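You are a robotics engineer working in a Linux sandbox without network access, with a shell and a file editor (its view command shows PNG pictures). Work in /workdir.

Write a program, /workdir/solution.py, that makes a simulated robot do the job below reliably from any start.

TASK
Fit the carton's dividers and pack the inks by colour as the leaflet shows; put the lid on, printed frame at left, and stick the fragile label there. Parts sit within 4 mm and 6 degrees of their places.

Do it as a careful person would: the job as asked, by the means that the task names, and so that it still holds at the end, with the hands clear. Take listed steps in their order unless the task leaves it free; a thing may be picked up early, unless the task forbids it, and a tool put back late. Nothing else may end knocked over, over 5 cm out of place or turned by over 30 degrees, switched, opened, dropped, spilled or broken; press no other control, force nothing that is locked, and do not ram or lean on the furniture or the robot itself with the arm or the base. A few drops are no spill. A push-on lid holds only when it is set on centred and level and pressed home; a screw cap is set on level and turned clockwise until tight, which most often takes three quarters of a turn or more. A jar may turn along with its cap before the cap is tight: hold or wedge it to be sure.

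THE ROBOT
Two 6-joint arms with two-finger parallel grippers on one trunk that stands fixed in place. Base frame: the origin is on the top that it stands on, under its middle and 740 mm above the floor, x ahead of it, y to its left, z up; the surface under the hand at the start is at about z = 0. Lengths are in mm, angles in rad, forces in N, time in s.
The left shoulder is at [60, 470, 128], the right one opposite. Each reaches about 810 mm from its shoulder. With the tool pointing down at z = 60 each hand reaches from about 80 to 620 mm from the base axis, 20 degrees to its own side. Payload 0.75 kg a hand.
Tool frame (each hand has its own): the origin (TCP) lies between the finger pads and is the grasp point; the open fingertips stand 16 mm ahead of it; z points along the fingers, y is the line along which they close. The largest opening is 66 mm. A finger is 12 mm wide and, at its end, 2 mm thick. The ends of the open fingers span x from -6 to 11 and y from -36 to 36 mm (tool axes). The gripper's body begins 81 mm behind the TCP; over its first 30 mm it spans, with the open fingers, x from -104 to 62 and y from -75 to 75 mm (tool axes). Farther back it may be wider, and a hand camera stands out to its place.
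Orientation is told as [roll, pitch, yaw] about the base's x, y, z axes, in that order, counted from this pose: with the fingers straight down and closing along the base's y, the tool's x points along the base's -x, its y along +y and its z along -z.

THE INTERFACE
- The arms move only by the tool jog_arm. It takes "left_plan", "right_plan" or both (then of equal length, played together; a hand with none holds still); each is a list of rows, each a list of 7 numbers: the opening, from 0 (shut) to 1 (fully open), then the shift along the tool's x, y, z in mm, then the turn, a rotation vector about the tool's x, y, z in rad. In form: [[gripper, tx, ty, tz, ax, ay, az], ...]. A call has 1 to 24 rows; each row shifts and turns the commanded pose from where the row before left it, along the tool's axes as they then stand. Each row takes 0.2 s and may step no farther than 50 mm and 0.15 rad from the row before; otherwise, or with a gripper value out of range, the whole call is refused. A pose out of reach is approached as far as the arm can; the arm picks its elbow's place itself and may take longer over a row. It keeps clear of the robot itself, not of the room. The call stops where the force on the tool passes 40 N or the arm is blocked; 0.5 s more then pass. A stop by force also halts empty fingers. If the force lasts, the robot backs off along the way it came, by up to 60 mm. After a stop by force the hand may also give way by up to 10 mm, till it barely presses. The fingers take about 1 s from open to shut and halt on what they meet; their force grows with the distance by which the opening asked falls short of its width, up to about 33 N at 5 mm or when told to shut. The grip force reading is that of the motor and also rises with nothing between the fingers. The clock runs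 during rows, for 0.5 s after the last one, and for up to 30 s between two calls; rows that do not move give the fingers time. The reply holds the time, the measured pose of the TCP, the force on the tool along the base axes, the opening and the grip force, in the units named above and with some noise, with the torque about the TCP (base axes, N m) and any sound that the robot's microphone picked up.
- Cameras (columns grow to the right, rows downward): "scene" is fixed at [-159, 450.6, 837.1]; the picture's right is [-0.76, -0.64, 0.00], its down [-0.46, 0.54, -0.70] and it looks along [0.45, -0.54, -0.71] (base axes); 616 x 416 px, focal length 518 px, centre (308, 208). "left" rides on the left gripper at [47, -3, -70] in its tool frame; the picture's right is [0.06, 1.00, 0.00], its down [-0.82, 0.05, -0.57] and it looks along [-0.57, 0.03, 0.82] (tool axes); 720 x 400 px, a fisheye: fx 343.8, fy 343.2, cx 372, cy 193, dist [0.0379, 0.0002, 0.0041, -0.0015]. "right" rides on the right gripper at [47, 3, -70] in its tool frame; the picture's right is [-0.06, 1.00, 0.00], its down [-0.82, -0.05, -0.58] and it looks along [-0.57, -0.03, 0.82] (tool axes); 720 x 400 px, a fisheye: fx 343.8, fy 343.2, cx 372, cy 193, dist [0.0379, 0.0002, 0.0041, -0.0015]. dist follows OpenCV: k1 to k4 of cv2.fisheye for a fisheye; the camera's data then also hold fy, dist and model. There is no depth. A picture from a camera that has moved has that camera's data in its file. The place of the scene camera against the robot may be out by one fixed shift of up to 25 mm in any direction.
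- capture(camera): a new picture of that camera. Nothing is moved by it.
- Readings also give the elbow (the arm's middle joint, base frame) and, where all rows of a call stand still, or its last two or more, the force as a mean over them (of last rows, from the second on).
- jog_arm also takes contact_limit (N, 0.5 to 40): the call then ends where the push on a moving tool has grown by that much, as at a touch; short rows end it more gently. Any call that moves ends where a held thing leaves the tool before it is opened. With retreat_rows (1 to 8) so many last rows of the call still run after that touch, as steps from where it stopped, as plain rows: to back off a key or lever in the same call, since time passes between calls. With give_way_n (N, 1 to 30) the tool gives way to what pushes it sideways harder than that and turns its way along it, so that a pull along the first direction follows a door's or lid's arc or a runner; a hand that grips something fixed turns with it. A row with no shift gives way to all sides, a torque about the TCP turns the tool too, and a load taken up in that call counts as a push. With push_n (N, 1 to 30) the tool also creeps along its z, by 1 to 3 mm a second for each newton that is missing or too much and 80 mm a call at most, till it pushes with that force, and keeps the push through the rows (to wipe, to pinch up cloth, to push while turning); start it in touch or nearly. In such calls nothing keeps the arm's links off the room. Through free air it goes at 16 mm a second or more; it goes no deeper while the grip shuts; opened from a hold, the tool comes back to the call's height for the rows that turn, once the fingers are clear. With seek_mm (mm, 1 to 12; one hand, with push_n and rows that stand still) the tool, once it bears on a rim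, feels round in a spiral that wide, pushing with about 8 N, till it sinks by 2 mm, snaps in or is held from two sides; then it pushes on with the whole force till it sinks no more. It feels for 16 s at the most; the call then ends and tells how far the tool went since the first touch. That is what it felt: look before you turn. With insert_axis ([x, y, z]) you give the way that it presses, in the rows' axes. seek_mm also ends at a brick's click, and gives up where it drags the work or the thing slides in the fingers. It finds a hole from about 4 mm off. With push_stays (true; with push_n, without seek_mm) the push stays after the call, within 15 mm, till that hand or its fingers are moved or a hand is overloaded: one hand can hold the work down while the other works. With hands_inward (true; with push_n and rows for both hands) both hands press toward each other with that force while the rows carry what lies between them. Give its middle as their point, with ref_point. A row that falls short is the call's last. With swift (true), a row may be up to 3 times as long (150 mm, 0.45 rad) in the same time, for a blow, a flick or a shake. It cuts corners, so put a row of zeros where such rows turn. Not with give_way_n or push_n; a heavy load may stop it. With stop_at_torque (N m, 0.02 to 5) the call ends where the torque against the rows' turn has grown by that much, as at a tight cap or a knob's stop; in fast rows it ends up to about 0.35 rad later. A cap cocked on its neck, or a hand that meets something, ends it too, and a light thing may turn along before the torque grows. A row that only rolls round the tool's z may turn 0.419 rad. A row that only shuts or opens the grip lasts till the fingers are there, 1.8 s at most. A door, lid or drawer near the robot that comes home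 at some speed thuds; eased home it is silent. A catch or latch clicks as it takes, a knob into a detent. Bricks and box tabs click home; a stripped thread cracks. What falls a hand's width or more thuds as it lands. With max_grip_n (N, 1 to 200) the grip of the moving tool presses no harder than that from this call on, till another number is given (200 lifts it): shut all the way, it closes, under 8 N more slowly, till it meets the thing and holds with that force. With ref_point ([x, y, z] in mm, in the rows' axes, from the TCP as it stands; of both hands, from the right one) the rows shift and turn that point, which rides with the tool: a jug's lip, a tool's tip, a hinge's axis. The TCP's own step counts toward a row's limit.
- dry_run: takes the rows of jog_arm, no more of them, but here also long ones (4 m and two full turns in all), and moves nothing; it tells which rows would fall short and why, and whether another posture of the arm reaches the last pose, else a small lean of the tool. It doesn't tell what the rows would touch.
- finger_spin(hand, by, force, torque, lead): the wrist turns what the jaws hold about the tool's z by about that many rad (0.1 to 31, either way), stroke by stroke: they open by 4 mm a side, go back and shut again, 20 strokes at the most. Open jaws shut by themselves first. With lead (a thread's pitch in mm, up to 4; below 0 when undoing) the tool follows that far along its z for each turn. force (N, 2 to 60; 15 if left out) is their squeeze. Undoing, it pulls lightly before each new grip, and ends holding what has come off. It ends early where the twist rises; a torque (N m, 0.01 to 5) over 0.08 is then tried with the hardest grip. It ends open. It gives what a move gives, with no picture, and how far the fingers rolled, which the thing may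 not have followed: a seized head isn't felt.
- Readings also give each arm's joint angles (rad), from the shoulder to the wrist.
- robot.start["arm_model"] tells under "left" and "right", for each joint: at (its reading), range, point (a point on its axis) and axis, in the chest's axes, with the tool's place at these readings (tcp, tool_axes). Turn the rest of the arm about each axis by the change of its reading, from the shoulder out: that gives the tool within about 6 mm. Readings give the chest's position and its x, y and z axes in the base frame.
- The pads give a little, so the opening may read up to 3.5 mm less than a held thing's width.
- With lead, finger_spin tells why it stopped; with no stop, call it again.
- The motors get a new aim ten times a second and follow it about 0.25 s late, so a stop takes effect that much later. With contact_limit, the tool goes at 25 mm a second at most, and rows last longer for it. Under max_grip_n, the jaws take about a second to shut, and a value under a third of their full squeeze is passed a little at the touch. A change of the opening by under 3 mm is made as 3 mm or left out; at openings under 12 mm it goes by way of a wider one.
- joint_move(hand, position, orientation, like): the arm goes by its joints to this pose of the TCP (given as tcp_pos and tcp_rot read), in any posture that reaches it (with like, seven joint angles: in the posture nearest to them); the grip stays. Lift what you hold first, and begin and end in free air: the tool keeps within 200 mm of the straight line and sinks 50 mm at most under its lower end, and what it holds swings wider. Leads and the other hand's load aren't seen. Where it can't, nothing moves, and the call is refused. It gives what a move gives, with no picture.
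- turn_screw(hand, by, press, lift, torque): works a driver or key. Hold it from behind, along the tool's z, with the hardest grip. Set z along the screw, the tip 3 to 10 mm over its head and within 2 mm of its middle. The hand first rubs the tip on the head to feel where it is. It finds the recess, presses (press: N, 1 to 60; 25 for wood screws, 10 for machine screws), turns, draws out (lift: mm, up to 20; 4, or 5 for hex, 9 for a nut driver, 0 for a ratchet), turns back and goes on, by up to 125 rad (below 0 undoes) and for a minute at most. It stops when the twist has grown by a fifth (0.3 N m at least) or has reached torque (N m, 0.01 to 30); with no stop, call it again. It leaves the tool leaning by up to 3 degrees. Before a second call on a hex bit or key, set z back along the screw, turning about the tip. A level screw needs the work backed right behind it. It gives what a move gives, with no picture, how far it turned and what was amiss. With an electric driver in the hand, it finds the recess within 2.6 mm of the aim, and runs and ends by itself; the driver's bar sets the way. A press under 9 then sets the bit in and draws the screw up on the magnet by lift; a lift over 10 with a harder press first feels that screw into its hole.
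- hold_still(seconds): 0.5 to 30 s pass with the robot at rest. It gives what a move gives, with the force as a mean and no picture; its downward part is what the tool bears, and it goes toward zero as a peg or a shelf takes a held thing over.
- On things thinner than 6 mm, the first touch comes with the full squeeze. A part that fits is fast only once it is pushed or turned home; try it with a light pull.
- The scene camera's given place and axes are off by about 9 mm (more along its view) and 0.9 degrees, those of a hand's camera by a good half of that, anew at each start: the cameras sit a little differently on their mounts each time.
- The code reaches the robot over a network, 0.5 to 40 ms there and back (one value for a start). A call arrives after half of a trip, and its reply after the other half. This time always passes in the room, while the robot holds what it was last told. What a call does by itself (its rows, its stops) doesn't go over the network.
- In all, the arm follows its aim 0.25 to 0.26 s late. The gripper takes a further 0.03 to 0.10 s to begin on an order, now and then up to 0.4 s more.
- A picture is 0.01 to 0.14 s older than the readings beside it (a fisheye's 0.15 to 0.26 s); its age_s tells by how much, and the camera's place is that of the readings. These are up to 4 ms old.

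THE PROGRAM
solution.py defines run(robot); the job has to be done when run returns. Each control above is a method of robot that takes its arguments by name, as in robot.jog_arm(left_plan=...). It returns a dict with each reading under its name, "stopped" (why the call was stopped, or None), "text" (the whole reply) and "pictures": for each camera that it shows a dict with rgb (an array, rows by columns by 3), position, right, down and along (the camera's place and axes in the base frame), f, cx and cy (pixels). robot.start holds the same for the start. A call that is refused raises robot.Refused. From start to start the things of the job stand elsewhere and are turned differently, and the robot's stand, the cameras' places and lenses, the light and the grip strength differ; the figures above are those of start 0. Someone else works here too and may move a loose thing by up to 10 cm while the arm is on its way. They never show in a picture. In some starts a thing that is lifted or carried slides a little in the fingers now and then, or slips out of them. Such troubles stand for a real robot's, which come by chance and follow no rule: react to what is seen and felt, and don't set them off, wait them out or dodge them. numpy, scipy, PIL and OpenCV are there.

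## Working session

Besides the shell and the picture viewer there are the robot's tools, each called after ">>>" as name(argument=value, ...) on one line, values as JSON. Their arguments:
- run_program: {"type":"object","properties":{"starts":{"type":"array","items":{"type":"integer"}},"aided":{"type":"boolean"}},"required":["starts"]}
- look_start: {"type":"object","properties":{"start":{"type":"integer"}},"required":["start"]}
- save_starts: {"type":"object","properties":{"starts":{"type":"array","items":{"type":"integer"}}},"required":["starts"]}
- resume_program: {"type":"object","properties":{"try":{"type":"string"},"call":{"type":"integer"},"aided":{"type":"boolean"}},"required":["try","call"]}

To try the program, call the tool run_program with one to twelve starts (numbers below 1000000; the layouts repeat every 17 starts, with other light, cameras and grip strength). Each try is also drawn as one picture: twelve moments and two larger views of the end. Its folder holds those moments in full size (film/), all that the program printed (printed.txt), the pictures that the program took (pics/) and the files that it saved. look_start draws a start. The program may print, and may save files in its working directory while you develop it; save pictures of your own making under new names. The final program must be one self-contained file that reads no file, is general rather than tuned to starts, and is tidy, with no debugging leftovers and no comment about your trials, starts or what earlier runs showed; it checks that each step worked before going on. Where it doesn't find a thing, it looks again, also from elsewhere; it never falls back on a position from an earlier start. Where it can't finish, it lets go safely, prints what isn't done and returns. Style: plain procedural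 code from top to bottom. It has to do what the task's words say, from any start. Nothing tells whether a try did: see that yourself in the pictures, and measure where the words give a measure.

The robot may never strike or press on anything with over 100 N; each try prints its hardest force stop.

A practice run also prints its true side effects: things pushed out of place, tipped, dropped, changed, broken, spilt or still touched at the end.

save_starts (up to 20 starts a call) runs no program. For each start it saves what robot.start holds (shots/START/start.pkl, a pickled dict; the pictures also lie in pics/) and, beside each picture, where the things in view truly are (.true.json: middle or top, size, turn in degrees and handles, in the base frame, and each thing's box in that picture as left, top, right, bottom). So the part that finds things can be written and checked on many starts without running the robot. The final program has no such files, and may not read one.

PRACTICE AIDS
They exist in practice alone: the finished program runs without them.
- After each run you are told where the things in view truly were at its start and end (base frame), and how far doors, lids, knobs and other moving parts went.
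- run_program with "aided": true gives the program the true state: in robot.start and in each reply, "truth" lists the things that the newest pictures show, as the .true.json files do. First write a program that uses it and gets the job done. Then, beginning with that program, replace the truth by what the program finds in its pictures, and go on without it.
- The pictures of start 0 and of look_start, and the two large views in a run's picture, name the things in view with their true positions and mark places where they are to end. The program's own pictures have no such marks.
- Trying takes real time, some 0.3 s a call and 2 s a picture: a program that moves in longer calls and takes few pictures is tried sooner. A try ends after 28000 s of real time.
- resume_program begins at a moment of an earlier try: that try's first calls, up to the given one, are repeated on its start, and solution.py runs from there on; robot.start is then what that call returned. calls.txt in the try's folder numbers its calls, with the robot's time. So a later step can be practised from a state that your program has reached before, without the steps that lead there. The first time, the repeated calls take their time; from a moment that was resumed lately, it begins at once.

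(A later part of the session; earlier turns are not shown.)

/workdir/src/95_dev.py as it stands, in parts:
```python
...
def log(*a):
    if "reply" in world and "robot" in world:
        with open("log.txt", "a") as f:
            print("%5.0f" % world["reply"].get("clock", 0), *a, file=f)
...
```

View /workdir/view/a.png

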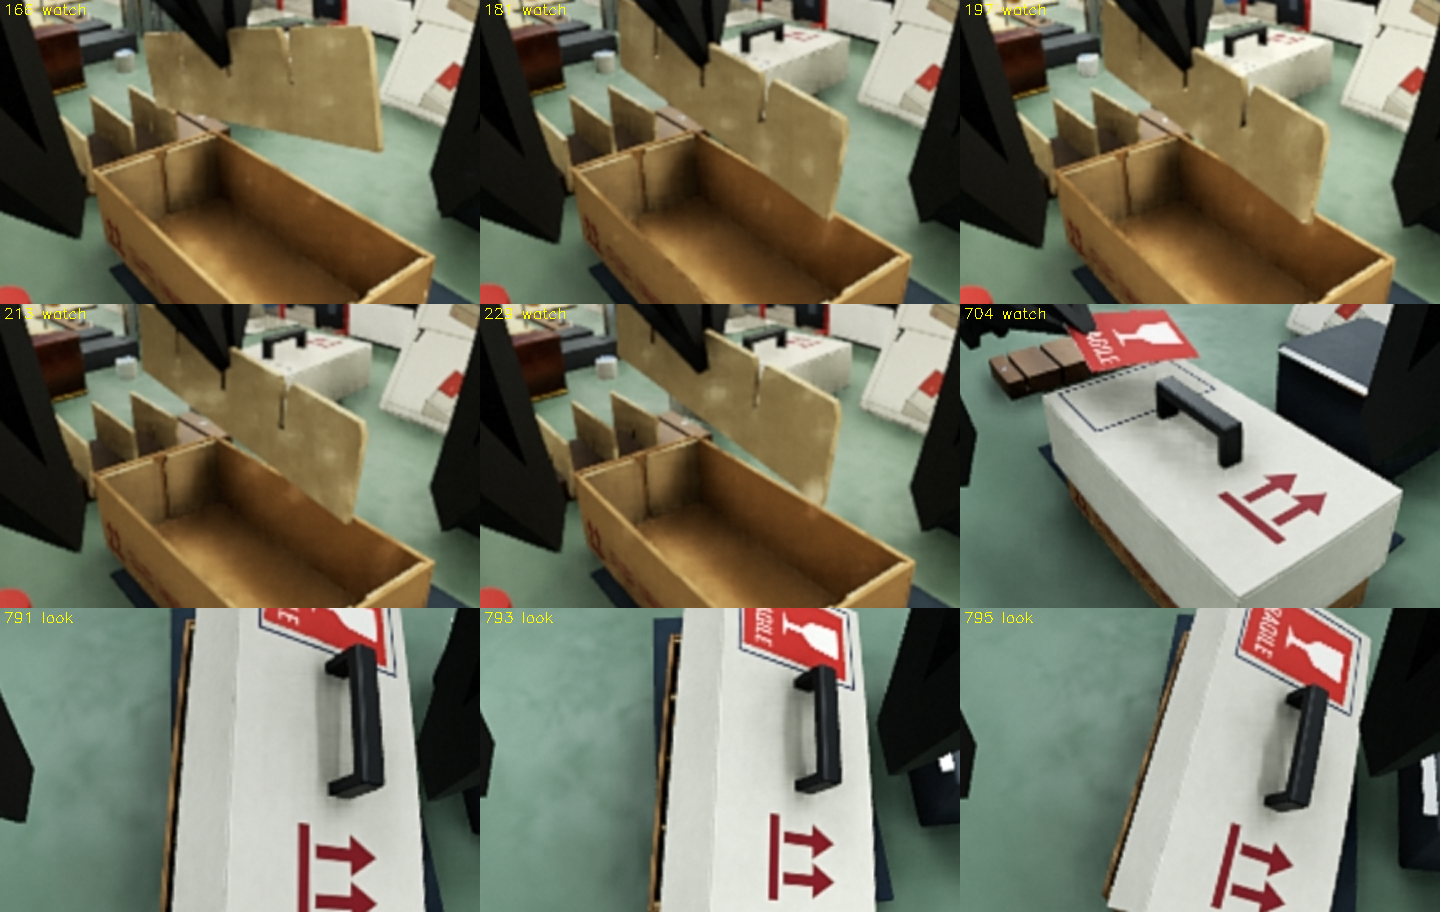

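```bash
cd /workdir && cat > dev/y14.py <<'E'
import glob,re,numpy as np
num=lambda s:[float(x) for x in re.findall(r'-?\d+\.?\d*',s)]
import sys
for d in sorted(sum((glob.glob(f'/workdir/runs/{r}_start*') for r in sys.argv[1:]),[])):
    L=open(d+'/log.txt').read().split('\n');S='\n'.join(L)
    T={l[8:].split(' [')[0]:num(l[8:]) for l in L if l[6:8]=='T '}
    if 'laid' in S and 'fragile label' in T and 'carton lid' in T:
        a,b=T['carton lid'],T['fragile label'];y=np.radians(a[3]);r=np.array([[np.cos(y),np.sin(y)],[-np.sin(y),np.cos(y)]])@(np.array(b[:2])-a[:2])
        laid=num([l for l in L if 'laid' in l][-1][6:]);az=num([l for l in L if 'azimuth' in l][-1])[-1];se=num([l for l in L if 'seated' in l][-1][6:])
        print(d[-11:],'az %.2f laid %.1f %.1f final-laid %.1f %.1f yaw %.0f seen-laid %.1f %.1f yaw %.1f'%(az,laid[0],laid[1],r[0]+66.2-laid[0],r[1]-laid[1],b[3]-a[3],se[1]-laid[0],se[2]-laid[1],se[6]),'carton',T['shallow carton'][3])
print()
for d in sorted(sum((glob.glob(f'/workdir/runs/{r}_start*') for r in sys.argv[1:]),[])):
    S=open(d+'/log.txt').read();S=S[S.index('take long'):];S=S[:S.index('take short')] if 'take short' in S else S
    o=[num(l[6:].split('yaw')[0]) for l in S.split('\n') if 'over true' in l];e=[num(l[6:])[1:] for l in S.split('\n') if ' e0 ' in l];h=[num(l[6:]) for l in S.split('\n') if 'lower end' in l]
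    print(d[-11:],' | '.join('%s %s -> %s'%(a[:2],b[:2],c) for a,b,c in list(zip(o,e,h))[:3]))
E
python3 dev/y14.py 024 031
```

```text
024_start17 az 2.59 laid -0.5 -0.7 final-laid 0.7 0.4 yaw 2 seen-laid 0.5 2.1 yaw 1.6 carton -92.0
024_start24 az 0.30 laid 1.1 -1.3 final-laid 0.1 0.4 yaw -2 seen-laid -0.3 0.3 yaw -1.0 carton -90.0
024_start26 az 0.55 laid 0.6 0.4 final-laid -0.4 -0.2 yaw -2 seen-laid -0.1 -0.1 yaw -1.7 carton -89.0
024_start27 az 0.30 laid 1.3 -1.0 final-laid -2.1 1.2 yaw 0 seen-laid -1.2 1.0 yaw 0.2 carton -89.0
024_start28 az 2.59 laid -0.1 0.3 final-laid 0.2 0.4 yaw 1 seen-laid 0.0 0.6 yaw 0.9 carton -92.0
024_start29 az 0.30 laid -0.3 0.5 final-laid -1.5 -0.5 yaw 0 seen-laid 0.0 0.0 yaw -0.1 carton -90.0
024_start31 az 2.59 laid -1.0 -2.2 final-laid -0.8 0.0 yaw 2 seen-laid -0.2 1.6 yaw 1.8 carton -91.0
024_start32 az 2.59 laid -0.7 -1.6 final-laid -0.1 1.4 yaw 2 seen-laid -0.7 0.7 yaw 1.9 carton -91.0
031_start30 az 2.59 laid 0.2 1.9 final-laid 0.4 2.4 yaw 2 seen-laid -0.5 0.9 yaw 1.5 carton -95.0
031_start33 az 2.59 laid 0.2 0.0 final-laid -1.1 0.7 yaw 2 seen-laid -0.7 1.2 yaw 1.5 carton -92.0
031_start36 az 2.59 laid -0.4 0.2 final-laid -0.4 0.8 yaw 2 seen-laid -1.2 0.6 yaw 1.4 carton -90.0
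031_start37 az 2.59 laid -0.8 -1.7 final-laid 0.0 0.7 yaw 2 seen-laid -0.2 1.0 yaw 2.2 carton -90.0
031_start38 az 0.30 laid -0.1 -1.1 final-laid -1.7 -1.1 yaw -2 seen-laid -0.4 -0.5 yaw -1.4 carton -91.0
031_start39 az 0.30 laid 0.8 -0.4 final-laid 0.4 -0.5 yaw -2 seen-laid -0.1 -0.4 yaw -1.0 carton -90.0
031_start40 az 2.59 laid -0.7 -0.8 final-laid -0.1 -0.2 yaw 2 seen-laid -0.4 0.5 yaw 1.4 carton -90.0
031_start42 az 0.30 laid 0.4 -0.6 final-laid 2.7 5.9 yaw -1 seen-laid -0.4 0.2 yaw -0.0 carton -96.0
031_start47 az 2.59 laid -0.1 0.3 final-laid 1.3 1.7 yaw 2 seen-laid -0.8 1.6 yaw 2.1 carton -90.0

024_start17 [-0.7, -0.8] [0.2, 0.5] -> [2.4, 1.6, 0.6]
024_start19 [-0.2, 0.3] [0.7, -0.0] -> [1.1, 3.2, 1.7]
024_start22 [-0.8, -0.0] [-2.6, -0.7] -> [3.9, -0.1, 19.7] | [0.4, -0.8] [-0.2, -0.2] -> [2.3, 2.5, 39.1] | [0.7, 0.2] [1.0, -0.0] -> [2.1, -2.8, 1.5]
024_start24 [0.8, 0.9] [0.9, 0.9] -> [0.2, 1.4, 1.6]
024_start26 [-0.3, 0.1] [1.2, 0.3] -> [2.4, 3.3, 1.3]
024_start27 [-0.1, 0.3] [-2.0, -0.6] -> [-0.0, 1.1, 0.7]
024_start28 [0.3, 0.3] [0.3, 0.9] -> [1.4, -0.3, 1.1]
024_start29 [0.0, 0.0] [0.8, -0.1] -> [2.1, 3.4, 0.9]
024_start30 [0.2, -0.3] [-1.1, -0.3] -> [3.6, 3.5, 1.2]
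024_start31 [0.3, 0.7] [0.3, 0.4] -> [0.9, 0.6, 1.7]
024_start32 [0.4, -1.1] [-1.0, -0.1] -> [2.2, 1.9, 1.0]
024_start33 [0.1, 0.8] [-0.9, 0.8] -> [1.7, 1.3, 0.7]
031_start22 [-0.4, -0.3] [-1.5, -0.4] -> [3.8, -0.9, 1.1]
031_start30 [-0.1, 0.2] [-1.6, -0.9] -> [2.6, 2.8, 1.5]
031_start33 [-0.1, -0.5] [1.1, 0.5] -> [1.1, 1.6, 1.0]
031_start35 [-0.3, 0.5] [-0.1, -0.2] -> [0.6, 1.9, 0.6]
031_start36 [-1.0, -0.1] [0.2, 0.2] -> [0.5, 0.8, 0.9]
031_start37 [0.2, 0.3] [-0.0, -0.1] -> [1.6, 2.2, 1.7]
031_start38 [0.6, -0.5] [1.4, 0.9] -> [3.0, 0.8, 1.0]
031_start39 [-0.3, 0.1] [-2.3, -0.3] -> [4.4, 2.1, 28.6] | [0.5, 0.0] [0.1, -0.1] -> [2.3, 1.4, 28.9] | [0.0, 0.8] [0.8, 0.9] -> [2.2, -2.8, 2.2]
031_start40 [0.1, -3.6] [-0.9, -0.8] -> [2.0, 1.7, 1.4]
031_start42 [-0.2, 0.5] [-0.7, -0.0] -> [2.1, 2.1, 0.5]
031_start47 [-0.5, 0.3] [0.1, -0.2] -> [2.2, 1.2, 1.8]
031_start50 [-0.3, -0.4] [0.4, 0.2] -> [1.1, 1.6, 31.5] | [0.4, 5.1] [-0.0, -0.6] -> [2.4, 3.2, 32.0] | [-0.1, 4.3] [-1.2, 0.8] -> [3.7, 1.8, 31.0]
```

```bash
cd /workdir && wc -l src/*.py && cat src/00_head.py src/10_arm.py
```

```text
  107 src/00_head.py
  270 src/10_arm.py
  270 src/20_see.py
  192 src/30_cal.py
  174 src/40_plan.py
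  255 src/50_do.py
   64 src/60_label.py
   70 src/90_run.py
   58 src/95_dev.py
 1460 total
"""Packs eight ink bottles into a carton with dividers, puts the lid on and sticks the fragile label on it.

The hands first photograph the table from several sides. The edges of the things in these pictures give
both the things' places and the errors of the arms' readings. Every step then looks again from close by.
Poses are 4 x 4 matrices in mm; a thing's own frame lies at the middle of its foot, x along its length.
"""
import cv2
import numpy as np
from numpy.linalg import inv, norm
from scipy.linalg import block_diag
from scipy.optimize import least_squares
from scipy.spatial.transform import Rotation

# The robot.
SIDE = {"left": -1, "right": 1}
OTHER = {"left": "right", "right": "left"}
SHOULDER = {hand: np.array([60.0, -470.0 * side, 128.0]) for hand, side in SIDE.items()}
ELBOW_OFFSET, LINK, HAND, REACH = 59.55, 300.0, 199.8, 592.0
JOINT_LOW = np.array([-2.9, -1.7, 0.5, -2.9, -1.7, -2.95])
JOINT_HIGH = np.array([2.9, 1.17, 2.95, 2.9, 2.1, 2.95])
ERROR_SPREAD = np.repeat([7, 0.015, 0.015, 0.05, 5, 0.004], 3)
CAMERA_PLACE = {hand: (47.25, 2.75 * side, -69.8) for hand, side in SIDE.items()}
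CAMERA_TURN = {hand: Rotation.from_matrix(np.transpose([[-0.06 * side, 0.998, 0], [-0.817, -0.049 * side, -0.575],
                                                        [-0.574, -0.035 * side, 0.818]])).as_rotvec()
               for hand, side in SIDE.items()}
FULL_OPENING = 66.0
PAD = np.array([2.5, 0.0, 8.0])
# One finger in the tool frame, y counted from its pad: its silhouette, the rim of what it hides, and balls that hold it.
FINGER = np.array([[16.5, 20.7, -27.5], [8.46, 0.15, 15.5], [-1.63, 0, 14.9], [-19.7, 5.05, -35]])
FINGER_RIM = np.array([[24, 130, -37], [21, 24, -37], [9, -0.3, 16], [-2, -0.5, 15], [-23, 5.5, -45], [-30, 7.5, -65]])
FINGER_BALLS = np.array([[3, 1, 11, 4], [3, 4, 0, 7], [0, 9, -18, 13], [14, 16, -42, 16], [-14, 16, -42, 16],
                         [0, 18, -65, 26]])
BODY_BALLS = np.array([[0, 55, -96, 24], [0, -55, -96, 24], [0, 0, -100, 36], [55, 0, -84, 30], [-82, 0, -105, 28],
                       [0, 0, -150, 45], [0, 0, -200, 45]])

# The things. Plan: rectangles (x, y, length, width) that show their colour at the heights in levels. Bodies: blocks
# (x, y, length, width, rounding, height) to keep clear of. Width: where the fingers take it. Rise: the first, straight
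# lift. Carry: the hand's height on the way. Way in: shifts along it, heights and tilts that lead into its seat.
CARTON, LID, LABEL = (189, 93, 55), (198, 102, 50), (46, 74, 0.3)
PITCH, FLOOR, LID_SEAT = 45.0, 3.0, 34.0
FAR_EDGE = 560.0
SET_DOWN = [(0, 48, 0), (0, 14, 0)]
KINDS = {
    "carton": dict(plan=[(0, 0, 189, 93)], levels=(2, 53), cell=4, period=180, foot=3, view=250, width=3, squeeze=12,
                   rise=10, carry=142, way_in=SET_DOWN,
                   bodies=[(0, 0, 189, 93, 0, 3), (-93, 0, 3, 93, 0, 55), (93, 0, 3, 93, 0, 55),
                           (0, -45, 189, 3, 0, 55), (0, 45, 189, 3, 0, 55)]),
    "long divider": dict(plan=[(0, 0, 181, 3)], levels=(19, 39), cell=3, period=180, foot=6, view=200, width=3,
                         squeeze=25, rise=20, carry=145, bodies=[(0, 0, 181, 3, 0, 46)],
                         way_in=[(0, 100, 0.2), (0, 72, 0.2), (0, 56, 0.2), (-3, 53, 0.12), (-6, 49, 0.05), (-8, 42, 0.02)]),
    "short divider": dict(plan=[(0, 0, 85, 3)], levels=(19, 39), cell=3, period=180, foot=6, view=170, width=3,
                          squeeze=25, rise=20, carry=145, bodies=[(0, 0, 85, 3, 0, 46)],
                          way_in=[(0, 90, 0), (0, 56, 0)]),
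    "bottle": dict(plan=[(0, 0, 16, 16)], levels=(63, 75), cell=2.5, period=1, foot=0, view=160, width=23.5, squeeze=25,
                   rise=10, carry=172, way_in=[(0, 92, 0), (0, 57, 0)], bodies=[(0, 0, 0, 0, 19, 54), (0, 0, 0, 0, 12, 78)]),
    "fallen bottle": dict(plan=[(30.5, 0, 14, 16), (-3, 0, 5, 26)], levels=(29,), cell=2, period=360, foot=0, view=200,
                          width=23.5, squeeze=33, rise=20, carry=172, way_in=SET_DOWN, bodies=[(0, 0, 44, 0, 19, 38)]),
    "lid": dict(plan=[(0, 0, 198, 102)], levels=(3, 48), cell=4, period=180, foot=0, view=250, width=10, squeeze=33,
                rise=10, carry=174, way_in=[(0, 61, 0), (0, 26, 0)], bodies=[(0, 0, 198, 102, 0, 50), (0, 0, 64, 10, 0, 75)]),
    "label": dict(plan=[(0, 0, 46, 74)], levels=(0,), cell=2, period=180, foot=75.3, view=160, width=0.3, squeeze=25,
                  rise=45, carry=190, way_in=[(0, 35, 0), (0, 0, 0)], bodies=[(0, 0, 46, 74, 0, 1)]),
    "rack": dict(plan=[(0, 0, 181, 3), (0, -38, 85, 3), (0, -76, 85, 3), (0, -114, 85, 3)], levels=(9, 39), cell=4,
                 period=360, foot=6, bodies=[(0, -57, 60, 145, 0, 15)]),
    "mat": dict(plan=[(0, 0, 245, 150)], levels=(3,), cell=4, period=180, foot=0, covered=0,
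                bodies=[(0, 0, 245, 150, 0, 3)]),
    "feeder": dict(bodies=[(0, 0, 120, 118, 0, 75)]),
    "trunk": dict(bodies=[(0, 0, 0, 0, 58, 70), (0, 0, 0, 0, 40, 900), (60, 470, 0, 0, 70, 170),
                          (60, -470, 0, 0, 70, 170)]),
    "guard": dict(bodies=[(60, 470, 0, 0, 120, 100), (60, -470, 0, 0, 120, 100)]),
}
# The zones round its shoulders that the robot keeps its hands out of, and the pose of a bottle on its side.
GUARD = {"kind": "guard", "pose": np.eye(4)}
ON_ITS_SIDE = np.array([[0, 0, 1, -39], [0, 1, 0, 0], [-1, 0, 0, 19], [0, 0, 0, 1.0]])
# Where a thing is aimed when it has come down on a rim: a little off its seat, to one side after another.
SIDESTEPS = [(0, 0), (0, 0), (0, 0), (0, 1.8), (0, -1.8), (1.8, 0), (-1.8, 0)]

# The leaflet, seen from the carton's printed side: the inks from left to right, and the middle of the lid's frame.
BACK_ROW, FRONT_ROW = ("green", "blue", "red", "yellow"), ("red", "yellow", "green", "blue")
FRAME_X = -66.2

# Colours: hue, its range, saturations, values; and the mixes of red, green and blue that bring out an edge.
TABLE_COLOUR = np.array([123.0, 154.0, 134.0])
COLOURS = {"card": (35, 22, (0.2, 0.78), (30, 400)), "white": (0, 180, (0, 0.12), (120, 500)),
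           "navy": (212, 25, (0.15, 0.7), (20, 130)), "red": (0, 16, (0.25, 1), (70, 500)),
           "green": (138, 20, (0.36, 1), (60, 500)), "blue": (212, 18, (0.3, 1), (85, 500)),
           "yellow": (64, 21, (0.3, 1), (85, 500))}
CARD, BRIGHT, WHITE, GLASS = np.array([[1, 0, -1], [0.7, 0.4, 0.1], [1, -0.9, 0.5], [0, -0.6, -0.6]])
INK = {"red": np.array([1, -0.5, -0.5]), "green": np.array([-0.8, 1.1, -0.3]),
       "blue": np.array([-0.8, -0.1, 1]), "yellow": np.array([0.6, 0.6, -1])}

# Places, headings and leans of the hands for the first pictures.
SURVEY = {"left": [(190, 400, 260, 0, 0), (350, 280, 230, 0, 0), (170, 190, 260, -0.3, 0.15), (220, 50, 210, 0, 0),
                   (330, 60, 220, 1.4, 0), (300, 220, 230, -1.57, 0.1), (400, 130, 200, -2.5, 0), (300, 270, 180, -1.45, 0.7)],
          "right": [(190, -400, 260, 0, 0), (390, -470, 230, 0, 0), (330, -330, 260, -1.4, 0), (350, -230, 230, 0, 0),
                    (170, -190, 260, 0.3, 0.15), (220, -50, 210, 0, 0), (330, -60, 220, -1.4, 0), (300, -220, 230, 1.57, 0.1),
                    (400, -130, 200, 2.5, 0), (400, -330, 230, 2.7, 0), (300, -470, 250, 2.6, 0), (300, -270, 180, 1.45, 0.7)]}
UP = np.array([0.0, 0.0, 1.0])

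world, arms, things = {}, {}, []


class Stuck(Exception):
    """The job cannot go on."""


class Slipped(Exception):
    """A hand has lost what it held."""
# ---------------------------------------------------------------- poses and kinematics

def pose(place=(0, 0, 0), turn=(0, 0, 0)):
    """4 x 4 matrix from a position and a rotation vector."""
    m = np.eye(4)
    m[:3, :3] = cv2.Rodrigues(np.array(turn, float))[0]
    m[:3, 3] = place
    return m


def twist(m):
    """Position and rotation vector of a 4 x 4 matrix."""
    return np.r_[m[:3, 3], Rotation.from_matrix(m[:3, :3]).as_rotvec()]


def upright(x, y, z, yaw=0.0):
    return pose((x, y, z), (0, 0, yaw))


def raised(m, height):
    return pose((0, 0, height)) @ m


def heading(m):
    return np.arctan2(m[1, 0], m[0, 0])


def distance(a, b):
    """How far two poses lie apart, a turn counting by what it moves 60 mm from its axis."""
    return norm(twist(inv(a) @ b) * (1, 1, 1, 60, 60, 60))


def wrapped(angle, period=2 * np.pi):
    return (angle + period / 2) % period - period / 2


def carried(m, points):
    return np.asarray(points) @ m[:3, :3].T + m[:3, 3]


def pointing(place, yaw, lean=0.0):
    """Tool pose with the fingers down, the camera facing yaw and the fingers leant that way."""
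    return upright(*place, yaw) @ pose(turn=(0, np.pi - lean, 0))


def forward(hand, q):
    upper = pose(SHOULDER[hand], (0, 0, q[0])) @ pose(turn=(0, q[1], 0))
    fore = upper @ pose((ELBOW_OFFSET, 0, LINK), (0, q[2], 0)) @ pose((0, 0, LINK), (0, 0, q[3]))
    return fore @ pose(turn=(0, q[4], 0)) @ pose((0, 0, HAND), (0, 0, q[5]))


def inverse(hand, tool, near):
    """Joint angles for a tool pose, with the wrist in the posture nearest to the given angles."""
    x, y, z = tool[:3, 3] - HAND * tool[:3, 2] - SHOULDER[hand]
    upper, kink = np.hypot(ELBOW_OFFSET, LINK), np.arctan2(ELBOW_OFFSET, LINK)
    bend = np.arccos(np.clip((x * x + y * y + z * z - upper ** 2 - LINK ** 2) / (2 * upper * LINK), -1, 1))
    lift = np.arctan2(np.hypot(x, y), z) - np.arctan2(LINK * np.sin(bend), upper + LINK * np.cos(bend))
    arm = [np.arctan2(y, x), lift - kink, bend + kink]
    m = (pose(turn=(0, 0, arm[0])) @ pose(turn=(0, lift + bend, 0))).T @ tool
    sign = 1 if m[0, 2] * np.cos(near[3]) + m[1, 2] * np.sin(near[3]) > 0 else -1
    return np.r_[arm, np.arctan2(sign * m[1, 2], sign * m[0, 2]), sign * np.arccos(np.clip(m[2, 2], -1, 1)),
                 np.arctan2(sign * m[2, 1], -sign * m[2, 0])]


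def within_limits(q):
    return bool(np.all((q > JOINT_LOW) & (q < JOINT_HIGH)))


def joints(hand):
    """The arm's joint angles as the motors read them."""
    reply, side = world["reply"], SIDE[hand]
    tool = pose(reply[hand + "_tcp_pos"], Rotation.from_euler("xyz", reply[hand + "_tcp_rot"]).as_rotvec())
    near = np.array(reply[hand + "_joint angles"])[[0, 1, 3, 4, 5, 6]] * [side, 1, 1, side, 1, side]
    return inverse(hand, tool @ pointing((0, 0, 0), 0), near)


def base_error(hand, errors):
    return pose(SHOULDER[hand] + errors[12:15], errors[15:18]) @ pose(-SHOULDER[hand])


def true_tool(hand, q, errors):
    """Where the tool truly is at these readings. Errors: camera mount, joint zeros, arm base; six each."""
    return base_error(hand, errors) @ forward(hand, q + errors[6:12])


def mount(hand, errors):
    """The camera's pose in the tool frame."""
    return pose(errors[:3]) @ pose(CAMERA_PLACE[hand], errors[3:6]) @ pose(turn=CAMERA_TURN[hand])


def tool_now(hand):
    return true_tool(hand, joints(hand), arms[hand]["errors"])


def readings_for(hand, tool, near=np.zeros(6)):
    """The joint readings at which the tool truly has this pose."""
    errors = arms[hand]["errors"]
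    return inverse(hand, inv(base_error(hand, errors)) @ tool, near) - errors[6:12]


# ---------------------------------------------------------------- moving

def lead(hand, q, way):
    """How far the joints' aim has to lie beyond q, against sag and against friction in the way they go."""
    tool = forward(hand, q)
    reach = np.hypot(*(tool[:2, 3] - 130 * tool[:2, 2] - SHOULDER[hand][:2]))
    sag = np.array([0, 0.038 * reach, 10, 0, 0, 0])
    friction = np.array([4.5, 0.025 * reach, 8, 3, 3, 4])
    return (friction * way - sag) / 1000


def drive(hand, path, learn=1.0):
    """Takes the arm through these joint readings, and tells whether it got to the end without a stop. A joint
    does not turn back for a trifle. The share learn of the miss at the end is allowed for from then on."""
    arm, rows, stopped = arms[hand], [], None
    for q in path:
        going = np.abs(q - arm["at"]) > np.where((q - arm["at"]) * arm["way"] < 0, 0.003, 0.0004)
        arm["way"], arm["at"] = np.where(going, np.sign(q - arm["at"]), arm["way"]), np.where(going, q, arm["at"])
        aim = forward(hand, arm["at"] + lead(hand, arm["at"], arm["way"]))
        rows += [[arm["opening"] / FULL_OPENING, *step.tolist()] for step in short_steps(twist(inv(arm["aim"]) @ aim))]
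        arm["aim"] = aim
    while rows and not stopped:
        world["reply"] = world["robot"].jog_arm(**{hand + "_plan": rows[:24]})
        rows, stopped = rows[24:], world["reply"]["stopped"]
    if stopped:
        log("STOP", hand, stopped[:150])
        arm["way"], learn = np.zeros(6), 1.0
    take_bearings(hand, learn)
    if arm["holds"] and ("left the tool" in str(stopped) or world["reply"][hand + "_opening"] < 0.4 * arm["holds"]["width"] - 0.3):
        raise Slipped(hand)
    return not stopped


def take_bearings(hand, share=1.0):
    """Draws the reckoned place of the joints, and of their aim, toward what the motors read."""
    arm = arms[hand]
    arm["at"] = arm["at"] + share * (joints(hand) - arm["at"])
    arm["aim"] = forward(hand, arm["at"] + lead(hand, arm["at"], arm["way"]))


def swing(hand, q):
    """Goes to these readings in a move by joints, which alone takes the wrist through its straight posture."""
    tool, side, robot = forward(hand, q) @ pointing((0, 0, 0), 0), SIDE[hand], world["robot"]
    try:
        world["reply"] = robot.joint_move(
            hand=hand, position=tool[:3, 3].tolist(), orientation=Rotation.from_matrix(tool[:3, :3]).as_euler("xyz").tolist(),
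            like=np.insert(q * [side, 1, 1, side, 1, side], 2, 0).tolist())
    except robot.Refused:
        log("NOTE refused swing", hand, q)
        return
    arms[hand]["way"] = np.sign(q - arms[hand]["at"])
    take_bearings(hand)


def short_steps(row):
    """A shift and turn, cut into steps that the robot takes."""
    count = int(max(norm(row[:3]) / 48, norm(row[3:]) / 0.145)) + 1
    marks = [pose(*np.split(row * k / count, 2)) for k in range(count + 1)]
    return [twist(inv(a) @ b) for a, b in zip(marks, marks[1:])]


def ease(hand):
    """Takes the push off a tool that bears on something."""
    arms[hand].update(at=joints(hand), way=np.zeros(6))
    drive(hand, [joints(hand)], 0)


def rows_needed(start, end, step):
    change = twist(inv(start) @ end)
    return max(norm(change[:3]) / step, norm(change[3:]) / 0.11)


def straight(start, end, step):
    count, change = int(rows_needed(start, end, step)) + 1, twist(inv(start) @ end)
    return [start @ pose(*np.split(change * k / count, 2)) for k in range(1, count + 1)]


def postures(hand, tools, q):
    """The readings q, and those for the tool poses that follow on, each in the posture of the one before."""
    path = [q]
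    for tool in tools:
        path.append(readings_for(hand, tool, path[-1]))
    return path


def follow(hand, tools, learn=1.0):
    """Takes the tool through these poses and lets it come to rest."""
    path = postures(hand, tools, joints(hand))
    return drive(hand, path[1:] + path[-1:], learn)


def slide(hand, target, step=20, learn=1.0):
    """Moves the tool along a straight line."""
    return follow(hand, straight(tool_now(hand), target, step), learn)


def approach(hand, start, end, learn=0.7):
    """Goes on from one pose to another by short steps, which in free air bring the tool ever closer to that line.
    Tells whether it got there without coming down on something."""
    stops = [start] + straight(start, end, 12)
    for a, b in zip(stops, stops[1:]):
        if not follow(hand, straight(a, b, 5), learn) or tool_now(hand)[2, 3] - b[2, 3] > 6:
            return False
    return True


def lifted(hand, tool, height):
    """The pose raised to at least that height, and drawn in toward the shoulder as far as that needs."""
    tool = raised(tool, max(0, height - tool[2, 3]))
    wrist = tool[:3, 3] - HAND * tool[:3, 2] - SHOULDER[hand]
    excess = max(0, 1 - np.sqrt(REACH ** 2 - wrist[2] ** 2) / norm(wrist[:2]))
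    return pose((*-excess * wrist[:2], 0)) @ tool


def hand_balls(tool, opening=FULL_OPENING):
    """Centres and radii of balls that hold the hand."""
    fingers = FINGER_BALLS + (0, opening / 2, 0, 0)
    balls = np.vstack([fingers, fingers * (1, -1, 1, 1), BODY_BALLS])
    return carried(tool, balls[:, :3]), balls[:, 3]


def hand_gap(tool, other_tool, opening=FULL_OPENING):
    (centres, radii), (other_centres, _) = hand_balls(tool, opening), hand_balls(other_tool, opening)
    return np.min(norm(centres[:, None] - other_centres, axis=2) - radii[:, None] - radii)


def route(hand, target, height):
    """Joint readings that lead up, across at that height with all joints turning evenly, and down to a pose."""
    up, down = (postures(hand, straight(tool, lifted(hand, tool, height), 25), q)
                for tool, q in ((tool_now(hand), joints(hand)), (target, readings_for(hand, target))))
    marks = [forward(hand, q) for q in np.linspace(up[-1], down[-1], 11)]
    count = int(10 * max(rows_needed(a, b, 32) for a, b in zip(marks, marks[1:]))) + 2
    across = [readings_for(hand, lifted(hand, true_tool(hand, q, arms[hand]["errors"]), height), q)
              for q in np.linspace(up[-1], down[-1], count)]
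    return up[1:] + [np.clip(q, JOINT_LOW, JOINT_HIGH) for q in across[1:-1]] + down[::-1]


def take_route(hand, path):
    stretched = [k for k, q in enumerate(path[:-1]) if abs(q[4]) < 0.15]
    if stretched:
        drive(hand, path[:stretched[0]])
        path = path[stretched[-1] + 1:]
        swing(hand, path[0])
    drive(hand, path + path[-1:])


def park(hand):
    take_route(hand, route(hand, pointing((230, -430 * SIDE[hand], 260), 0), 200))


def travel(hand, target, height=140, make_way=True):
    """Takes the tool to a pose by way of that height, and tells whether it got there. If the other hand is in
    the way, that one makes way, or else this one goes round by its resting place."""
    for again in (False, True):
        tools = [true_tool(hand, q, arms[hand]["errors"]) for q in route(hand, target, height)]
        if again or min(hand_gap(tool, tool_now(OTHER[hand])) for tool in tools) < (30 if make_way else 10):
            park(OTHER[hand] if make_way else hand)
        take_route(hand, route(hand, target, height))
        if distance(tool_now(hand), target) < 25:
            return True
        log("NOTE short of target", hand, twist(inv(target) @ tool_now(hand)), joints(hand), world["reply"]["text"].split("\n")[-2:])
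    return False


def set_fingers(hand, opening, **options):
    """Opens or shuts the fingers, and gives the opening that they come to."""
    arms[hand]["opening"] = opening
    row = [opening / FULL_OPENING, 0, 0, 0, 0, 0, 0]
    world["reply"] = world["robot"].jog_arm(**{hand + "_plan": [row] * 3}, **options)
    return world["reply"][hand + "_opening"]
```

```bash
cd /workdir && cat src/20_see.py
```

```text
# ---------------------------------------------------------------- pictures

def project(lens, points):
    """Pixels of points given in the camera's frame (fisheye)."""
    off_axis = np.hypot(points[..., 0], points[..., 1]) + 1e-9
    angle = np.arctan2(off_axis, points[..., 2])
    scale = angle * np.polyval([*lens["dist"][::-1], 1], angle ** 2) / off_axis
    return points[..., :2] * scale[..., None] * (lens["f"], lens["fy"]) + (lens["cx"], lens["cy"])


def sample(image, pixels):
    grid = pixels.reshape(len(pixels), -1, 2).astype(np.float32)
    return cv2.remap(image, grid, None, cv2.INTER_LINEAR).reshape(pixels.shape[:-1] + image.shape[2:])


def camera(shot):
    errors = arms[shot["hand"]]["errors"]
    return true_tool(shot["hand"], shot["q"], errors) @ mount(shot["hand"], errors)


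def pixels_of(shot, points):
    return project(shot["lens"], carried(inv(camera(shot)), points))


def grid(xs, ys, z):
    return np.stack(np.broadcast_arrays(xs[:, None], ys[None, :], float(z)), -1)


def capture(hand):
    lens = world["robot"].capture(camera=hand)["pictures"][hand]
    return {"hand": hand, "q": joints(hand), "opening": world["reply"][hand + "_opening"], "lens": lens}


def develop(shot):
    """Masks the hand's own fingers out and evens out the colours by those of the table."""
    lens, hand = shot["lens"], shot["hand"]
    rgb = np.asarray(lens["rgb"], np.float32)
    free = np.zeros(rgb.shape[:2], np.uint8)
    free[3:-3, 3:-3] = 1
    rim = np.vstack([np.linspace(a, b, 12) for a, b in zip(FINGER_RIM, FINGER_RIM[1:])])
    for side in (-1, 1):
        finger = (rim + (0, shot["opening"] / 2, 0)) * (1, side, 1)
        line = project(lens, carried(inv(mount(hand, arms[hand]["errors"])), finger))
        cv2.fillPoly(free, [np.vstack([line, (lens["cx"] + side * 900, 900)]).astype(np.int32)], 0)
    shot["free"] = cv2.erode(free, np.ones((5, 5), np.uint8)).astype(np.float32)
    spots = pixels_of(shot, grid(np.arange(100, 600, 5), np.arange(-560, 400, 5), 0))
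    seen = sample(rgb, spots)[sample(shot["free"], spots) > 0.99]
    seen = seen[(seen[:, 1] > 1.04 * seen[:, 0]) & (seen[:, 1] > seen[:, 2]) & (seen[:, 1] > 50)]
    if len(seen) > 200:
        arms[hand]["gain"] = (TABLE_COLOUR / np.median(seen, 0)).astype(np.float32)
    shot["image"] = rgb * arms[hand]["gain"]
    return shot


def likeness(shot, pixels):
    """The picture redrawn, bright where it has the colour of these pixels or a lighter shade of it."""
    colour = np.median(sample(shot["image"], pixels), 0) + 1
    change = shot["image"] - colour
    change -= np.maximum(change @ colour, 0)[..., None] * colour / (colour @ colour)
    return dict(shot, image=-norm(change, axis=2, keepdims=True) * np.ones(3, np.float32))


def has_colour(image, colour):
    hue, saturation, value = np.moveaxis(cv2.cvtColor(image, cv2.COLOR_RGB2HSV), 2, 0)
    mean_hue, hue_range, saturations, values = COLOURS[colour]
    return ((np.abs(wrapped(hue - mean_hue, 360)) <= hue_range) & (saturation >= saturations[0])
            & (saturation <= saturations[1]) & (value >= values[0]) & (value <= values[1]))


# ---------------------------------------------------------------- finding things roughly, by colour

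def gaps(points, others):
    """Distance from each point to the nearest of these things."""
    nearest = np.full(points.shape[:-1], 999.0)
    for other in others:
        local = carried(inv(other["pose"]), points)
        for x, y, length, width, rounding, height in KINDS[other["kind"]]["bodies"]:
            aside = norm(np.maximum(np.abs(local[..., :2] - (x, y)) - (length / 2, width / 2), 0), axis=-1) - rounding
            nearest = np.minimum(nearest, np.hypot(np.maximum(aside, 0), np.maximum(local[..., 2] - height, 0)))
    return nearest


def apart_from(thing):
    """All things but this one and those that go with it."""
    return [other for other in things if other is not thing and other.get("holder") is not thing]


def facing_like(place, model):
    """The pose, or the pose turned half round, whichever heads more like the model."""
    return place if np.cos(heading(place) - heading(model)) > 0 else place @ upright(0, 0, 0, np.pi)


def search(shots, thing, centre=(390, -50), reach=(340, 590)):
    """The best upright pose of a thing by the outline of its colour."""
    kind = KINDS[thing["kind"]]
    cell, foot = kind["cell"], thing["pose"][2, 3] if "pose" in thing else kind["foot"]
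    xs, ys = (np.arange(c - r, c + r, cell) for c, r in zip(centre, reach))
    votes, views = 0, 0
    for shot in shots:
        mask = has_colour(shot["image"], thing["colour"]).astype(np.float32)
        levels = [pixels_of(shot, grid(xs, ys, foot + z)) for z in kind["levels"]]
        seen = np.min([sample(shot["free"], level) for level in levels], 0)
        votes += seen * (2 * np.min([sample(mask, level) for level in levels], 0) - 1)
        views += seen
    untaken = gaps(grid(xs, ys, foot + kind["levels"][0]), apart_from(thing)) > 5
    votes = np.where(untaken, votes / np.maximum(views, min(len(shots), 3)), kind.get("covered", -1)).astype(np.float32)
    corners = [np.array([[-1, -1], [-1, 1], [1, 1], [1, -1]]) * (length / 2, width / 2) + (x, y)
               for x, y, length, width in kind["plan"]]
    half = int(norm(corners, axis=2).max() / cell) + 7
    best = (None, -9)
    for yaw in np.radians(np.arange(0, kind["period"], 5)):
        turned = np.round(np.dot(corners, upright(0, 0, 0, yaw)[:2, :2].T)[..., ::-1] / cell + half).astype(np.int32)
        inside, hull = np.zeros((2, 2 * half + 1, 2 * half + 1), np.float32)
        cv2.fillPoly(inside, list(turned), 1)
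        cv2.fillConvexPoly(hull, cv2.convexHull(np.vstack(turned)), 1)
        ring = cv2.dilate(hull, np.ones((9, 9))) - cv2.dilate(hull, np.ones((3, 3)))
        match = cv2.filter2D(votes, -1, inside / inside.sum() - ring / ring.sum(), borderType=cv2.BORDER_CONSTANT) / 2
        i, j = np.unravel_index(match.argmax(), match.shape)
        if match[i, j] > best[1]:
            best = (upright(xs[i], ys[j], foot, yaw), match[i, j])
    return facing_like(best[0], thing["pose"]) if "pose" in thing and kind["period"] == 180 else best[0]


# ---------------------------------------------------------------- finding things exactly, by their edges

def edge(start, end, outward, contrast, pitch=4.0):
    """Points along an edge, a row each: place, direction, outward side, and the colour mix that falls across it."""
    length = norm(np.subtract(end, start))
    places = np.linspace(start, end, max(2, int(length / pitch)) + 2)[1:-1]
    return np.c_[places, np.tile(np.r_[np.subtract(end, start) / length, outward, contrast], (len(places), 1))]


def box_edges(eye, size, contrast, top_contrast=None, foot=0.0, bottom=True, pitch=4.0):
    """Silhouette of a box seen from eye, with the near edges of its top if these show."""
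    low = np.array([[1, 1, 0], [-1, 1, 0], [-1, -1, 0], [1, -1, 0]]) * np.divide(size, 2) + UP * foot
    high, normals = low + UP * size[2], np.array([[0, 1, 0], [-1, 0, 0], [0, -1, 0], [1, 0, 0]])
    facing = np.sum((eye - high) * normals, 1) / norm(eye - high, axis=1)
    found = []
    for a in range(-1, 3):
        if facing[a] <= 0:
            found.append(edge(high[a], high[a + 1], normals[a], contrast, pitch))
        elif bottom:
            found.append(edge(low[a], low[a + 1], normals[a] - UP, contrast, pitch))
        if facing[a] > 0.15 and top_contrast is not None:
            found.append(edge(high[a], high[a + 1], normals[a], top_contrast, pitch))
        if facing[a] * facing[a - 1] < 0 and size[2] > 10:
            found.append(edge(low[a], high[a], normals[a] + normals[a - 1], contrast, pitch))
    return np.vstack(found)


def arc(radius, height, angles, outward, contrast):
    """Edge points on a level circle; outward gives the side away from the thing as shares of radius and height."""
    out = np.c_[np.cos(angles), np.sin(angles), 0 * angles]
    return np.c_[out * radius + UP * height, np.cross(UP, out), out * outward[0] + UP * outward[1], np.tile(contrast, (len(out), 1))]


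def bottle_edges(eye, ink, fallen):
    """The silhouette of a bottle's cap; of one that lies, also that of its glass and the rims of its white band."""
    def sides(radius, low, high, contrast):
        grazing = np.arccos(min(1, radius / np.hypot(*eye[:2])))
        return [edge(spot[:3], spot[:3] + UP * (high - low), spot[6:9], contrast, 2.5)
                for spot in arc(radius, low, toward + np.array([grazing, -grazing]), (1, 0), contrast)]

    toward = np.arctan2(eye[1], eye[0])
    if not fallen:
        return sides(11.7, 61, 78, ink) + [arc(11.7, 78, toward + np.linspace(1.45, 2 * np.pi - 1.45, 18), (1, 0), ink + 0.3 * BRIGHT)]
    near = toward + np.linspace(-0.9, 0.9, 10)
    return (sides(11.7, 61, 78, ink) + sides(18.5, 1, 10, GLASS) + sides(19.2, 32, 40, ink)
            + [arc(19, 32.2, near, (0, 1), (1 - ink) / 2), arc(19, 12.5, near, (0, -1), (1 - ink) / 2),
               arc(11.7, 60.8, near, (0, -1), BRIGHT)])


def divider_edges(eye, length):
    edges = box_edges(eye, (length, 3, 46), BRIGHT, BRIGHT, bottom=False, pitch=3.0)
    in_slot = (length > 100) & (np.abs(wrapped(edges[:, 0], PITCH)) < 6) & (np.abs(edges[:, 0]) < 60)
    ends = edges[:, 5] != 0
    edges[ends, 9:] = CARD
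    return edges[~in_slot & ~(ends & (edges[:, 2] < 15))]


def outline(thing, eye):
    """The edges of a thing that show from eye, all in the thing's own frame."""
    kind = thing["kind"]
    if kind == "fingers":
        found = []
        for side in (-1, 1):
            a, b, c, d = (FINGER + (0, thing["opening"] / 2, 0)) * (1, side, 1)
            found += [edge(a, b, (1, 0, 0), -BRIGHT, 2), edge(b, c, (0, -side, 0), -BRIGHT, 1),
                      edge(c, d, (0, -side, 0), -BRIGHT, 2)]
    elif kind == "carton":
        found = [box_edges(eye, CARTON, CARD, BRIGHT)]
        found += [edge((-85, s * 43.5, 55), (85, s * 43.5, 55), (0, -s, 0), BRIGHT) for s in (-1, 1)]
    elif kind == "rack":
        found = [divider_edges(eye - (0, y, 0), length) + np.eye(12)[1] * y for _, y, length, _ in KINDS[kind]["plan"]]
    elif "gripped at" in thing:
        edges = box_edges(eye, (*KINDS[kind]["plan"][0][2:], 46), BRIGHT, pitch=3.0)
        found = [edges[(np.abs(edges[:, 0] - thing["gripped at"]) > 14) | (edges[:, 2] < 20)]]
    elif "divider" in kind:
        found = [divider_edges(eye, KINDS[kind]["plan"][0][2])]
    elif kind == "bottle":
        found = bottle_edges(eye, INK[thing["colour"]], False)
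    elif kind == "fallen bottle":
        edges = np.vstack(bottle_edges(carried(inv(ON_ITS_SIDE), eye), INK[thing["colour"]], True))
        found = [np.c_[carried(ON_ITS_SIDE, edges[:, :3]), edges[:, 3:9] @ block_diag(*[ON_ITS_SIDE[:3, :3].T] * 2), edges[:, 9:]]]
    elif kind == "lid":
        found = [box_edges(eye, LID, WHITE, BRIGHT), box_edges(eye, (64, 10, 7.5), -BRIGHT, foot=67.5, pitch=2.0)]
    else:
        found = [box_edges(1000 * UP, LABEL, INK["red"], pitch=2.0)]
    return np.vstack(found)


def edge_pixels(shot, thing, seen_as):
    """The thing's edge points that can be seen, with their pixels and outward normals in the picture."""
    edges = outline(thing, inv(seen_as)[:3, 3])
    pixels, along, out = (project(shot["lens"], carried(seen_as, edges[:, :3] + 0.1 * step))
                          for step in (0, edges[:, 3:6], edges[:, 6:9]))
    normals = (along - pixels)[:, ::-1] * (1, -1)
    normals *= (np.sign(np.sum(normals * (out - pixels), 1)) / (norm(normals, axis=1) + 1e-12))[:, None]
    shows = (sample(shot["free"], pixels) > 0.99) & (norm(along - pixels, axis=1) > 0.012)
    return edges[shows], pixels[shows], normals[shows], shows.mean()


def edge_offsets(shot, edges, pixels, normals, span):
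    """How far along its normal the picture's edge lies from each point, and whether there is one."""
    steps = np.arange(-span - 1, span + 1.1, 0.5)
    line = pixels[:, None] + steps[:, None] * normals[:, None]
    across = (normals[:, ::-1] * (1, -1))[:, None]
    profile = np.einsum("nsc,nc->ns", sum(sample(shot["image"], line + k * across) for k in (-1.5, 0, 1.5)) / 3, edges[:, 9:])
    fall = (profile[:, :-2] - profile[:, 2:]) * (sample(shot["free"], line[:, 1:-1]) > 0.99)
    before, here, after, steps = fall[:, :-2], fall[:, 1:-1], fall[:, 2:], steps[2:-2]
    merit = (here >= before) * (here > after) * np.sqrt(np.maximum(here, 0)) * np.exp(-0.5 * (steps / span) ** 2)
    pick = np.arange(len(edges)), merit.argmax(1)
    between = 0.25 * (before - after)[pick] / np.minimum((before - 2 * here + after)[pick], -1e-6)
    return steps[pick[1]] + between, (merit[pick] > 0) & (here[pick] > 4)


def sight(shot, thing, guess, spread, depth=0.0):
    """Fits a thing's edges in a picture, from a guess of its pose in the camera's frame that is good to
    spread (mm and rad in its own axes) and to the share depth of its distance. None if it is not there."""
    doubt = np.c_[np.diag(spread), depth * np.r_[inv(guess)[:3, 3], 0, 0, 0]]
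    seen_as, chance = guess, np.random.default_rng(0)
    for blur, scale in ((4, 1), (3, 0.5), (2, 0.25), (1.2, 0.1)):
        edges, _, normals, _ = edge_pixels(shot, thing, seen_as)
        if len(edges) < 12:
            return None
        edges, normals = edges[::len(edges) // 100 + 1], normals[::len(edges) // 100 + 1]
        trials = np.vstack([np.zeros(6), scale * chance.normal(size=(500, 7)) @ doubt.T])
        points = edges[:, :3] + trials[:, None, :3] + np.cross(trials[:, None, 3:], edges[:, :3])
        pixels, image = project(shot["lens"], carried(seen_as, points)), cv2.GaussianBlur(shot["image"], (0, 0), blur)
        fall = np.einsum("knc,nc->kn", sample(image, pixels - blur * normals) - sample(image, pixels + blur * normals), edges[:, 9:])
        merit = np.sum(np.tanh(fall / 30) * (sample(shot["free"], pixels) > 0.99), 1)
        seen_as = seen_as @ pose(*np.split(trials[merit.argmax()], 2))
    prior = block_diag(inv(doubt @ doubt.T), 1 / 0.4 ** 2)
    for span in (6, 4, 3, 2, 2):
        edges, pixels, normals, share = edge_pixels(shot, thing, seen_as)
        if len(edges) < 12:
            return None
        offsets, found = edge_offsets(shot, edges, pixels, normals, span)
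        slopes = [np.sum((project(shot["lens"], carried(seen_as @ pose(*np.split(step, 2)), edges[:, :3])) - pixels) * normals, 1)
                  for step in 1e-4 * np.eye(6)]
        slopes = np.c_[np.transpose(slopes) / 1e-4, np.ones(len(edges))]
        so_far, step = np.r_[twist(inv(guess) @ seen_as), 0], np.zeros(7)
        for _ in range(4):
            weighted = slopes.T * found / (1 + (3 * (offsets - slopes @ step) / span) ** 2) ** 2
            step = np.linalg.solve(weighted @ slopes + prior, weighted @ offsets - prior @ so_far)
        seen_as = seen_as @ pose(step[:3], step[3:6])
    fit = np.mean(found & (np.abs(offsets - slopes @ step) < 1))
    covariance = inv(weighted @ slopes + np.diag([1e-4] * 3 + [1] * 3 + [prior[6, 6]]))[:6, :6]
    return {"shot": shot, "thing": thing, "seen_as": seen_as, "covariance": covariance, "fit": fit, "share": share}
```

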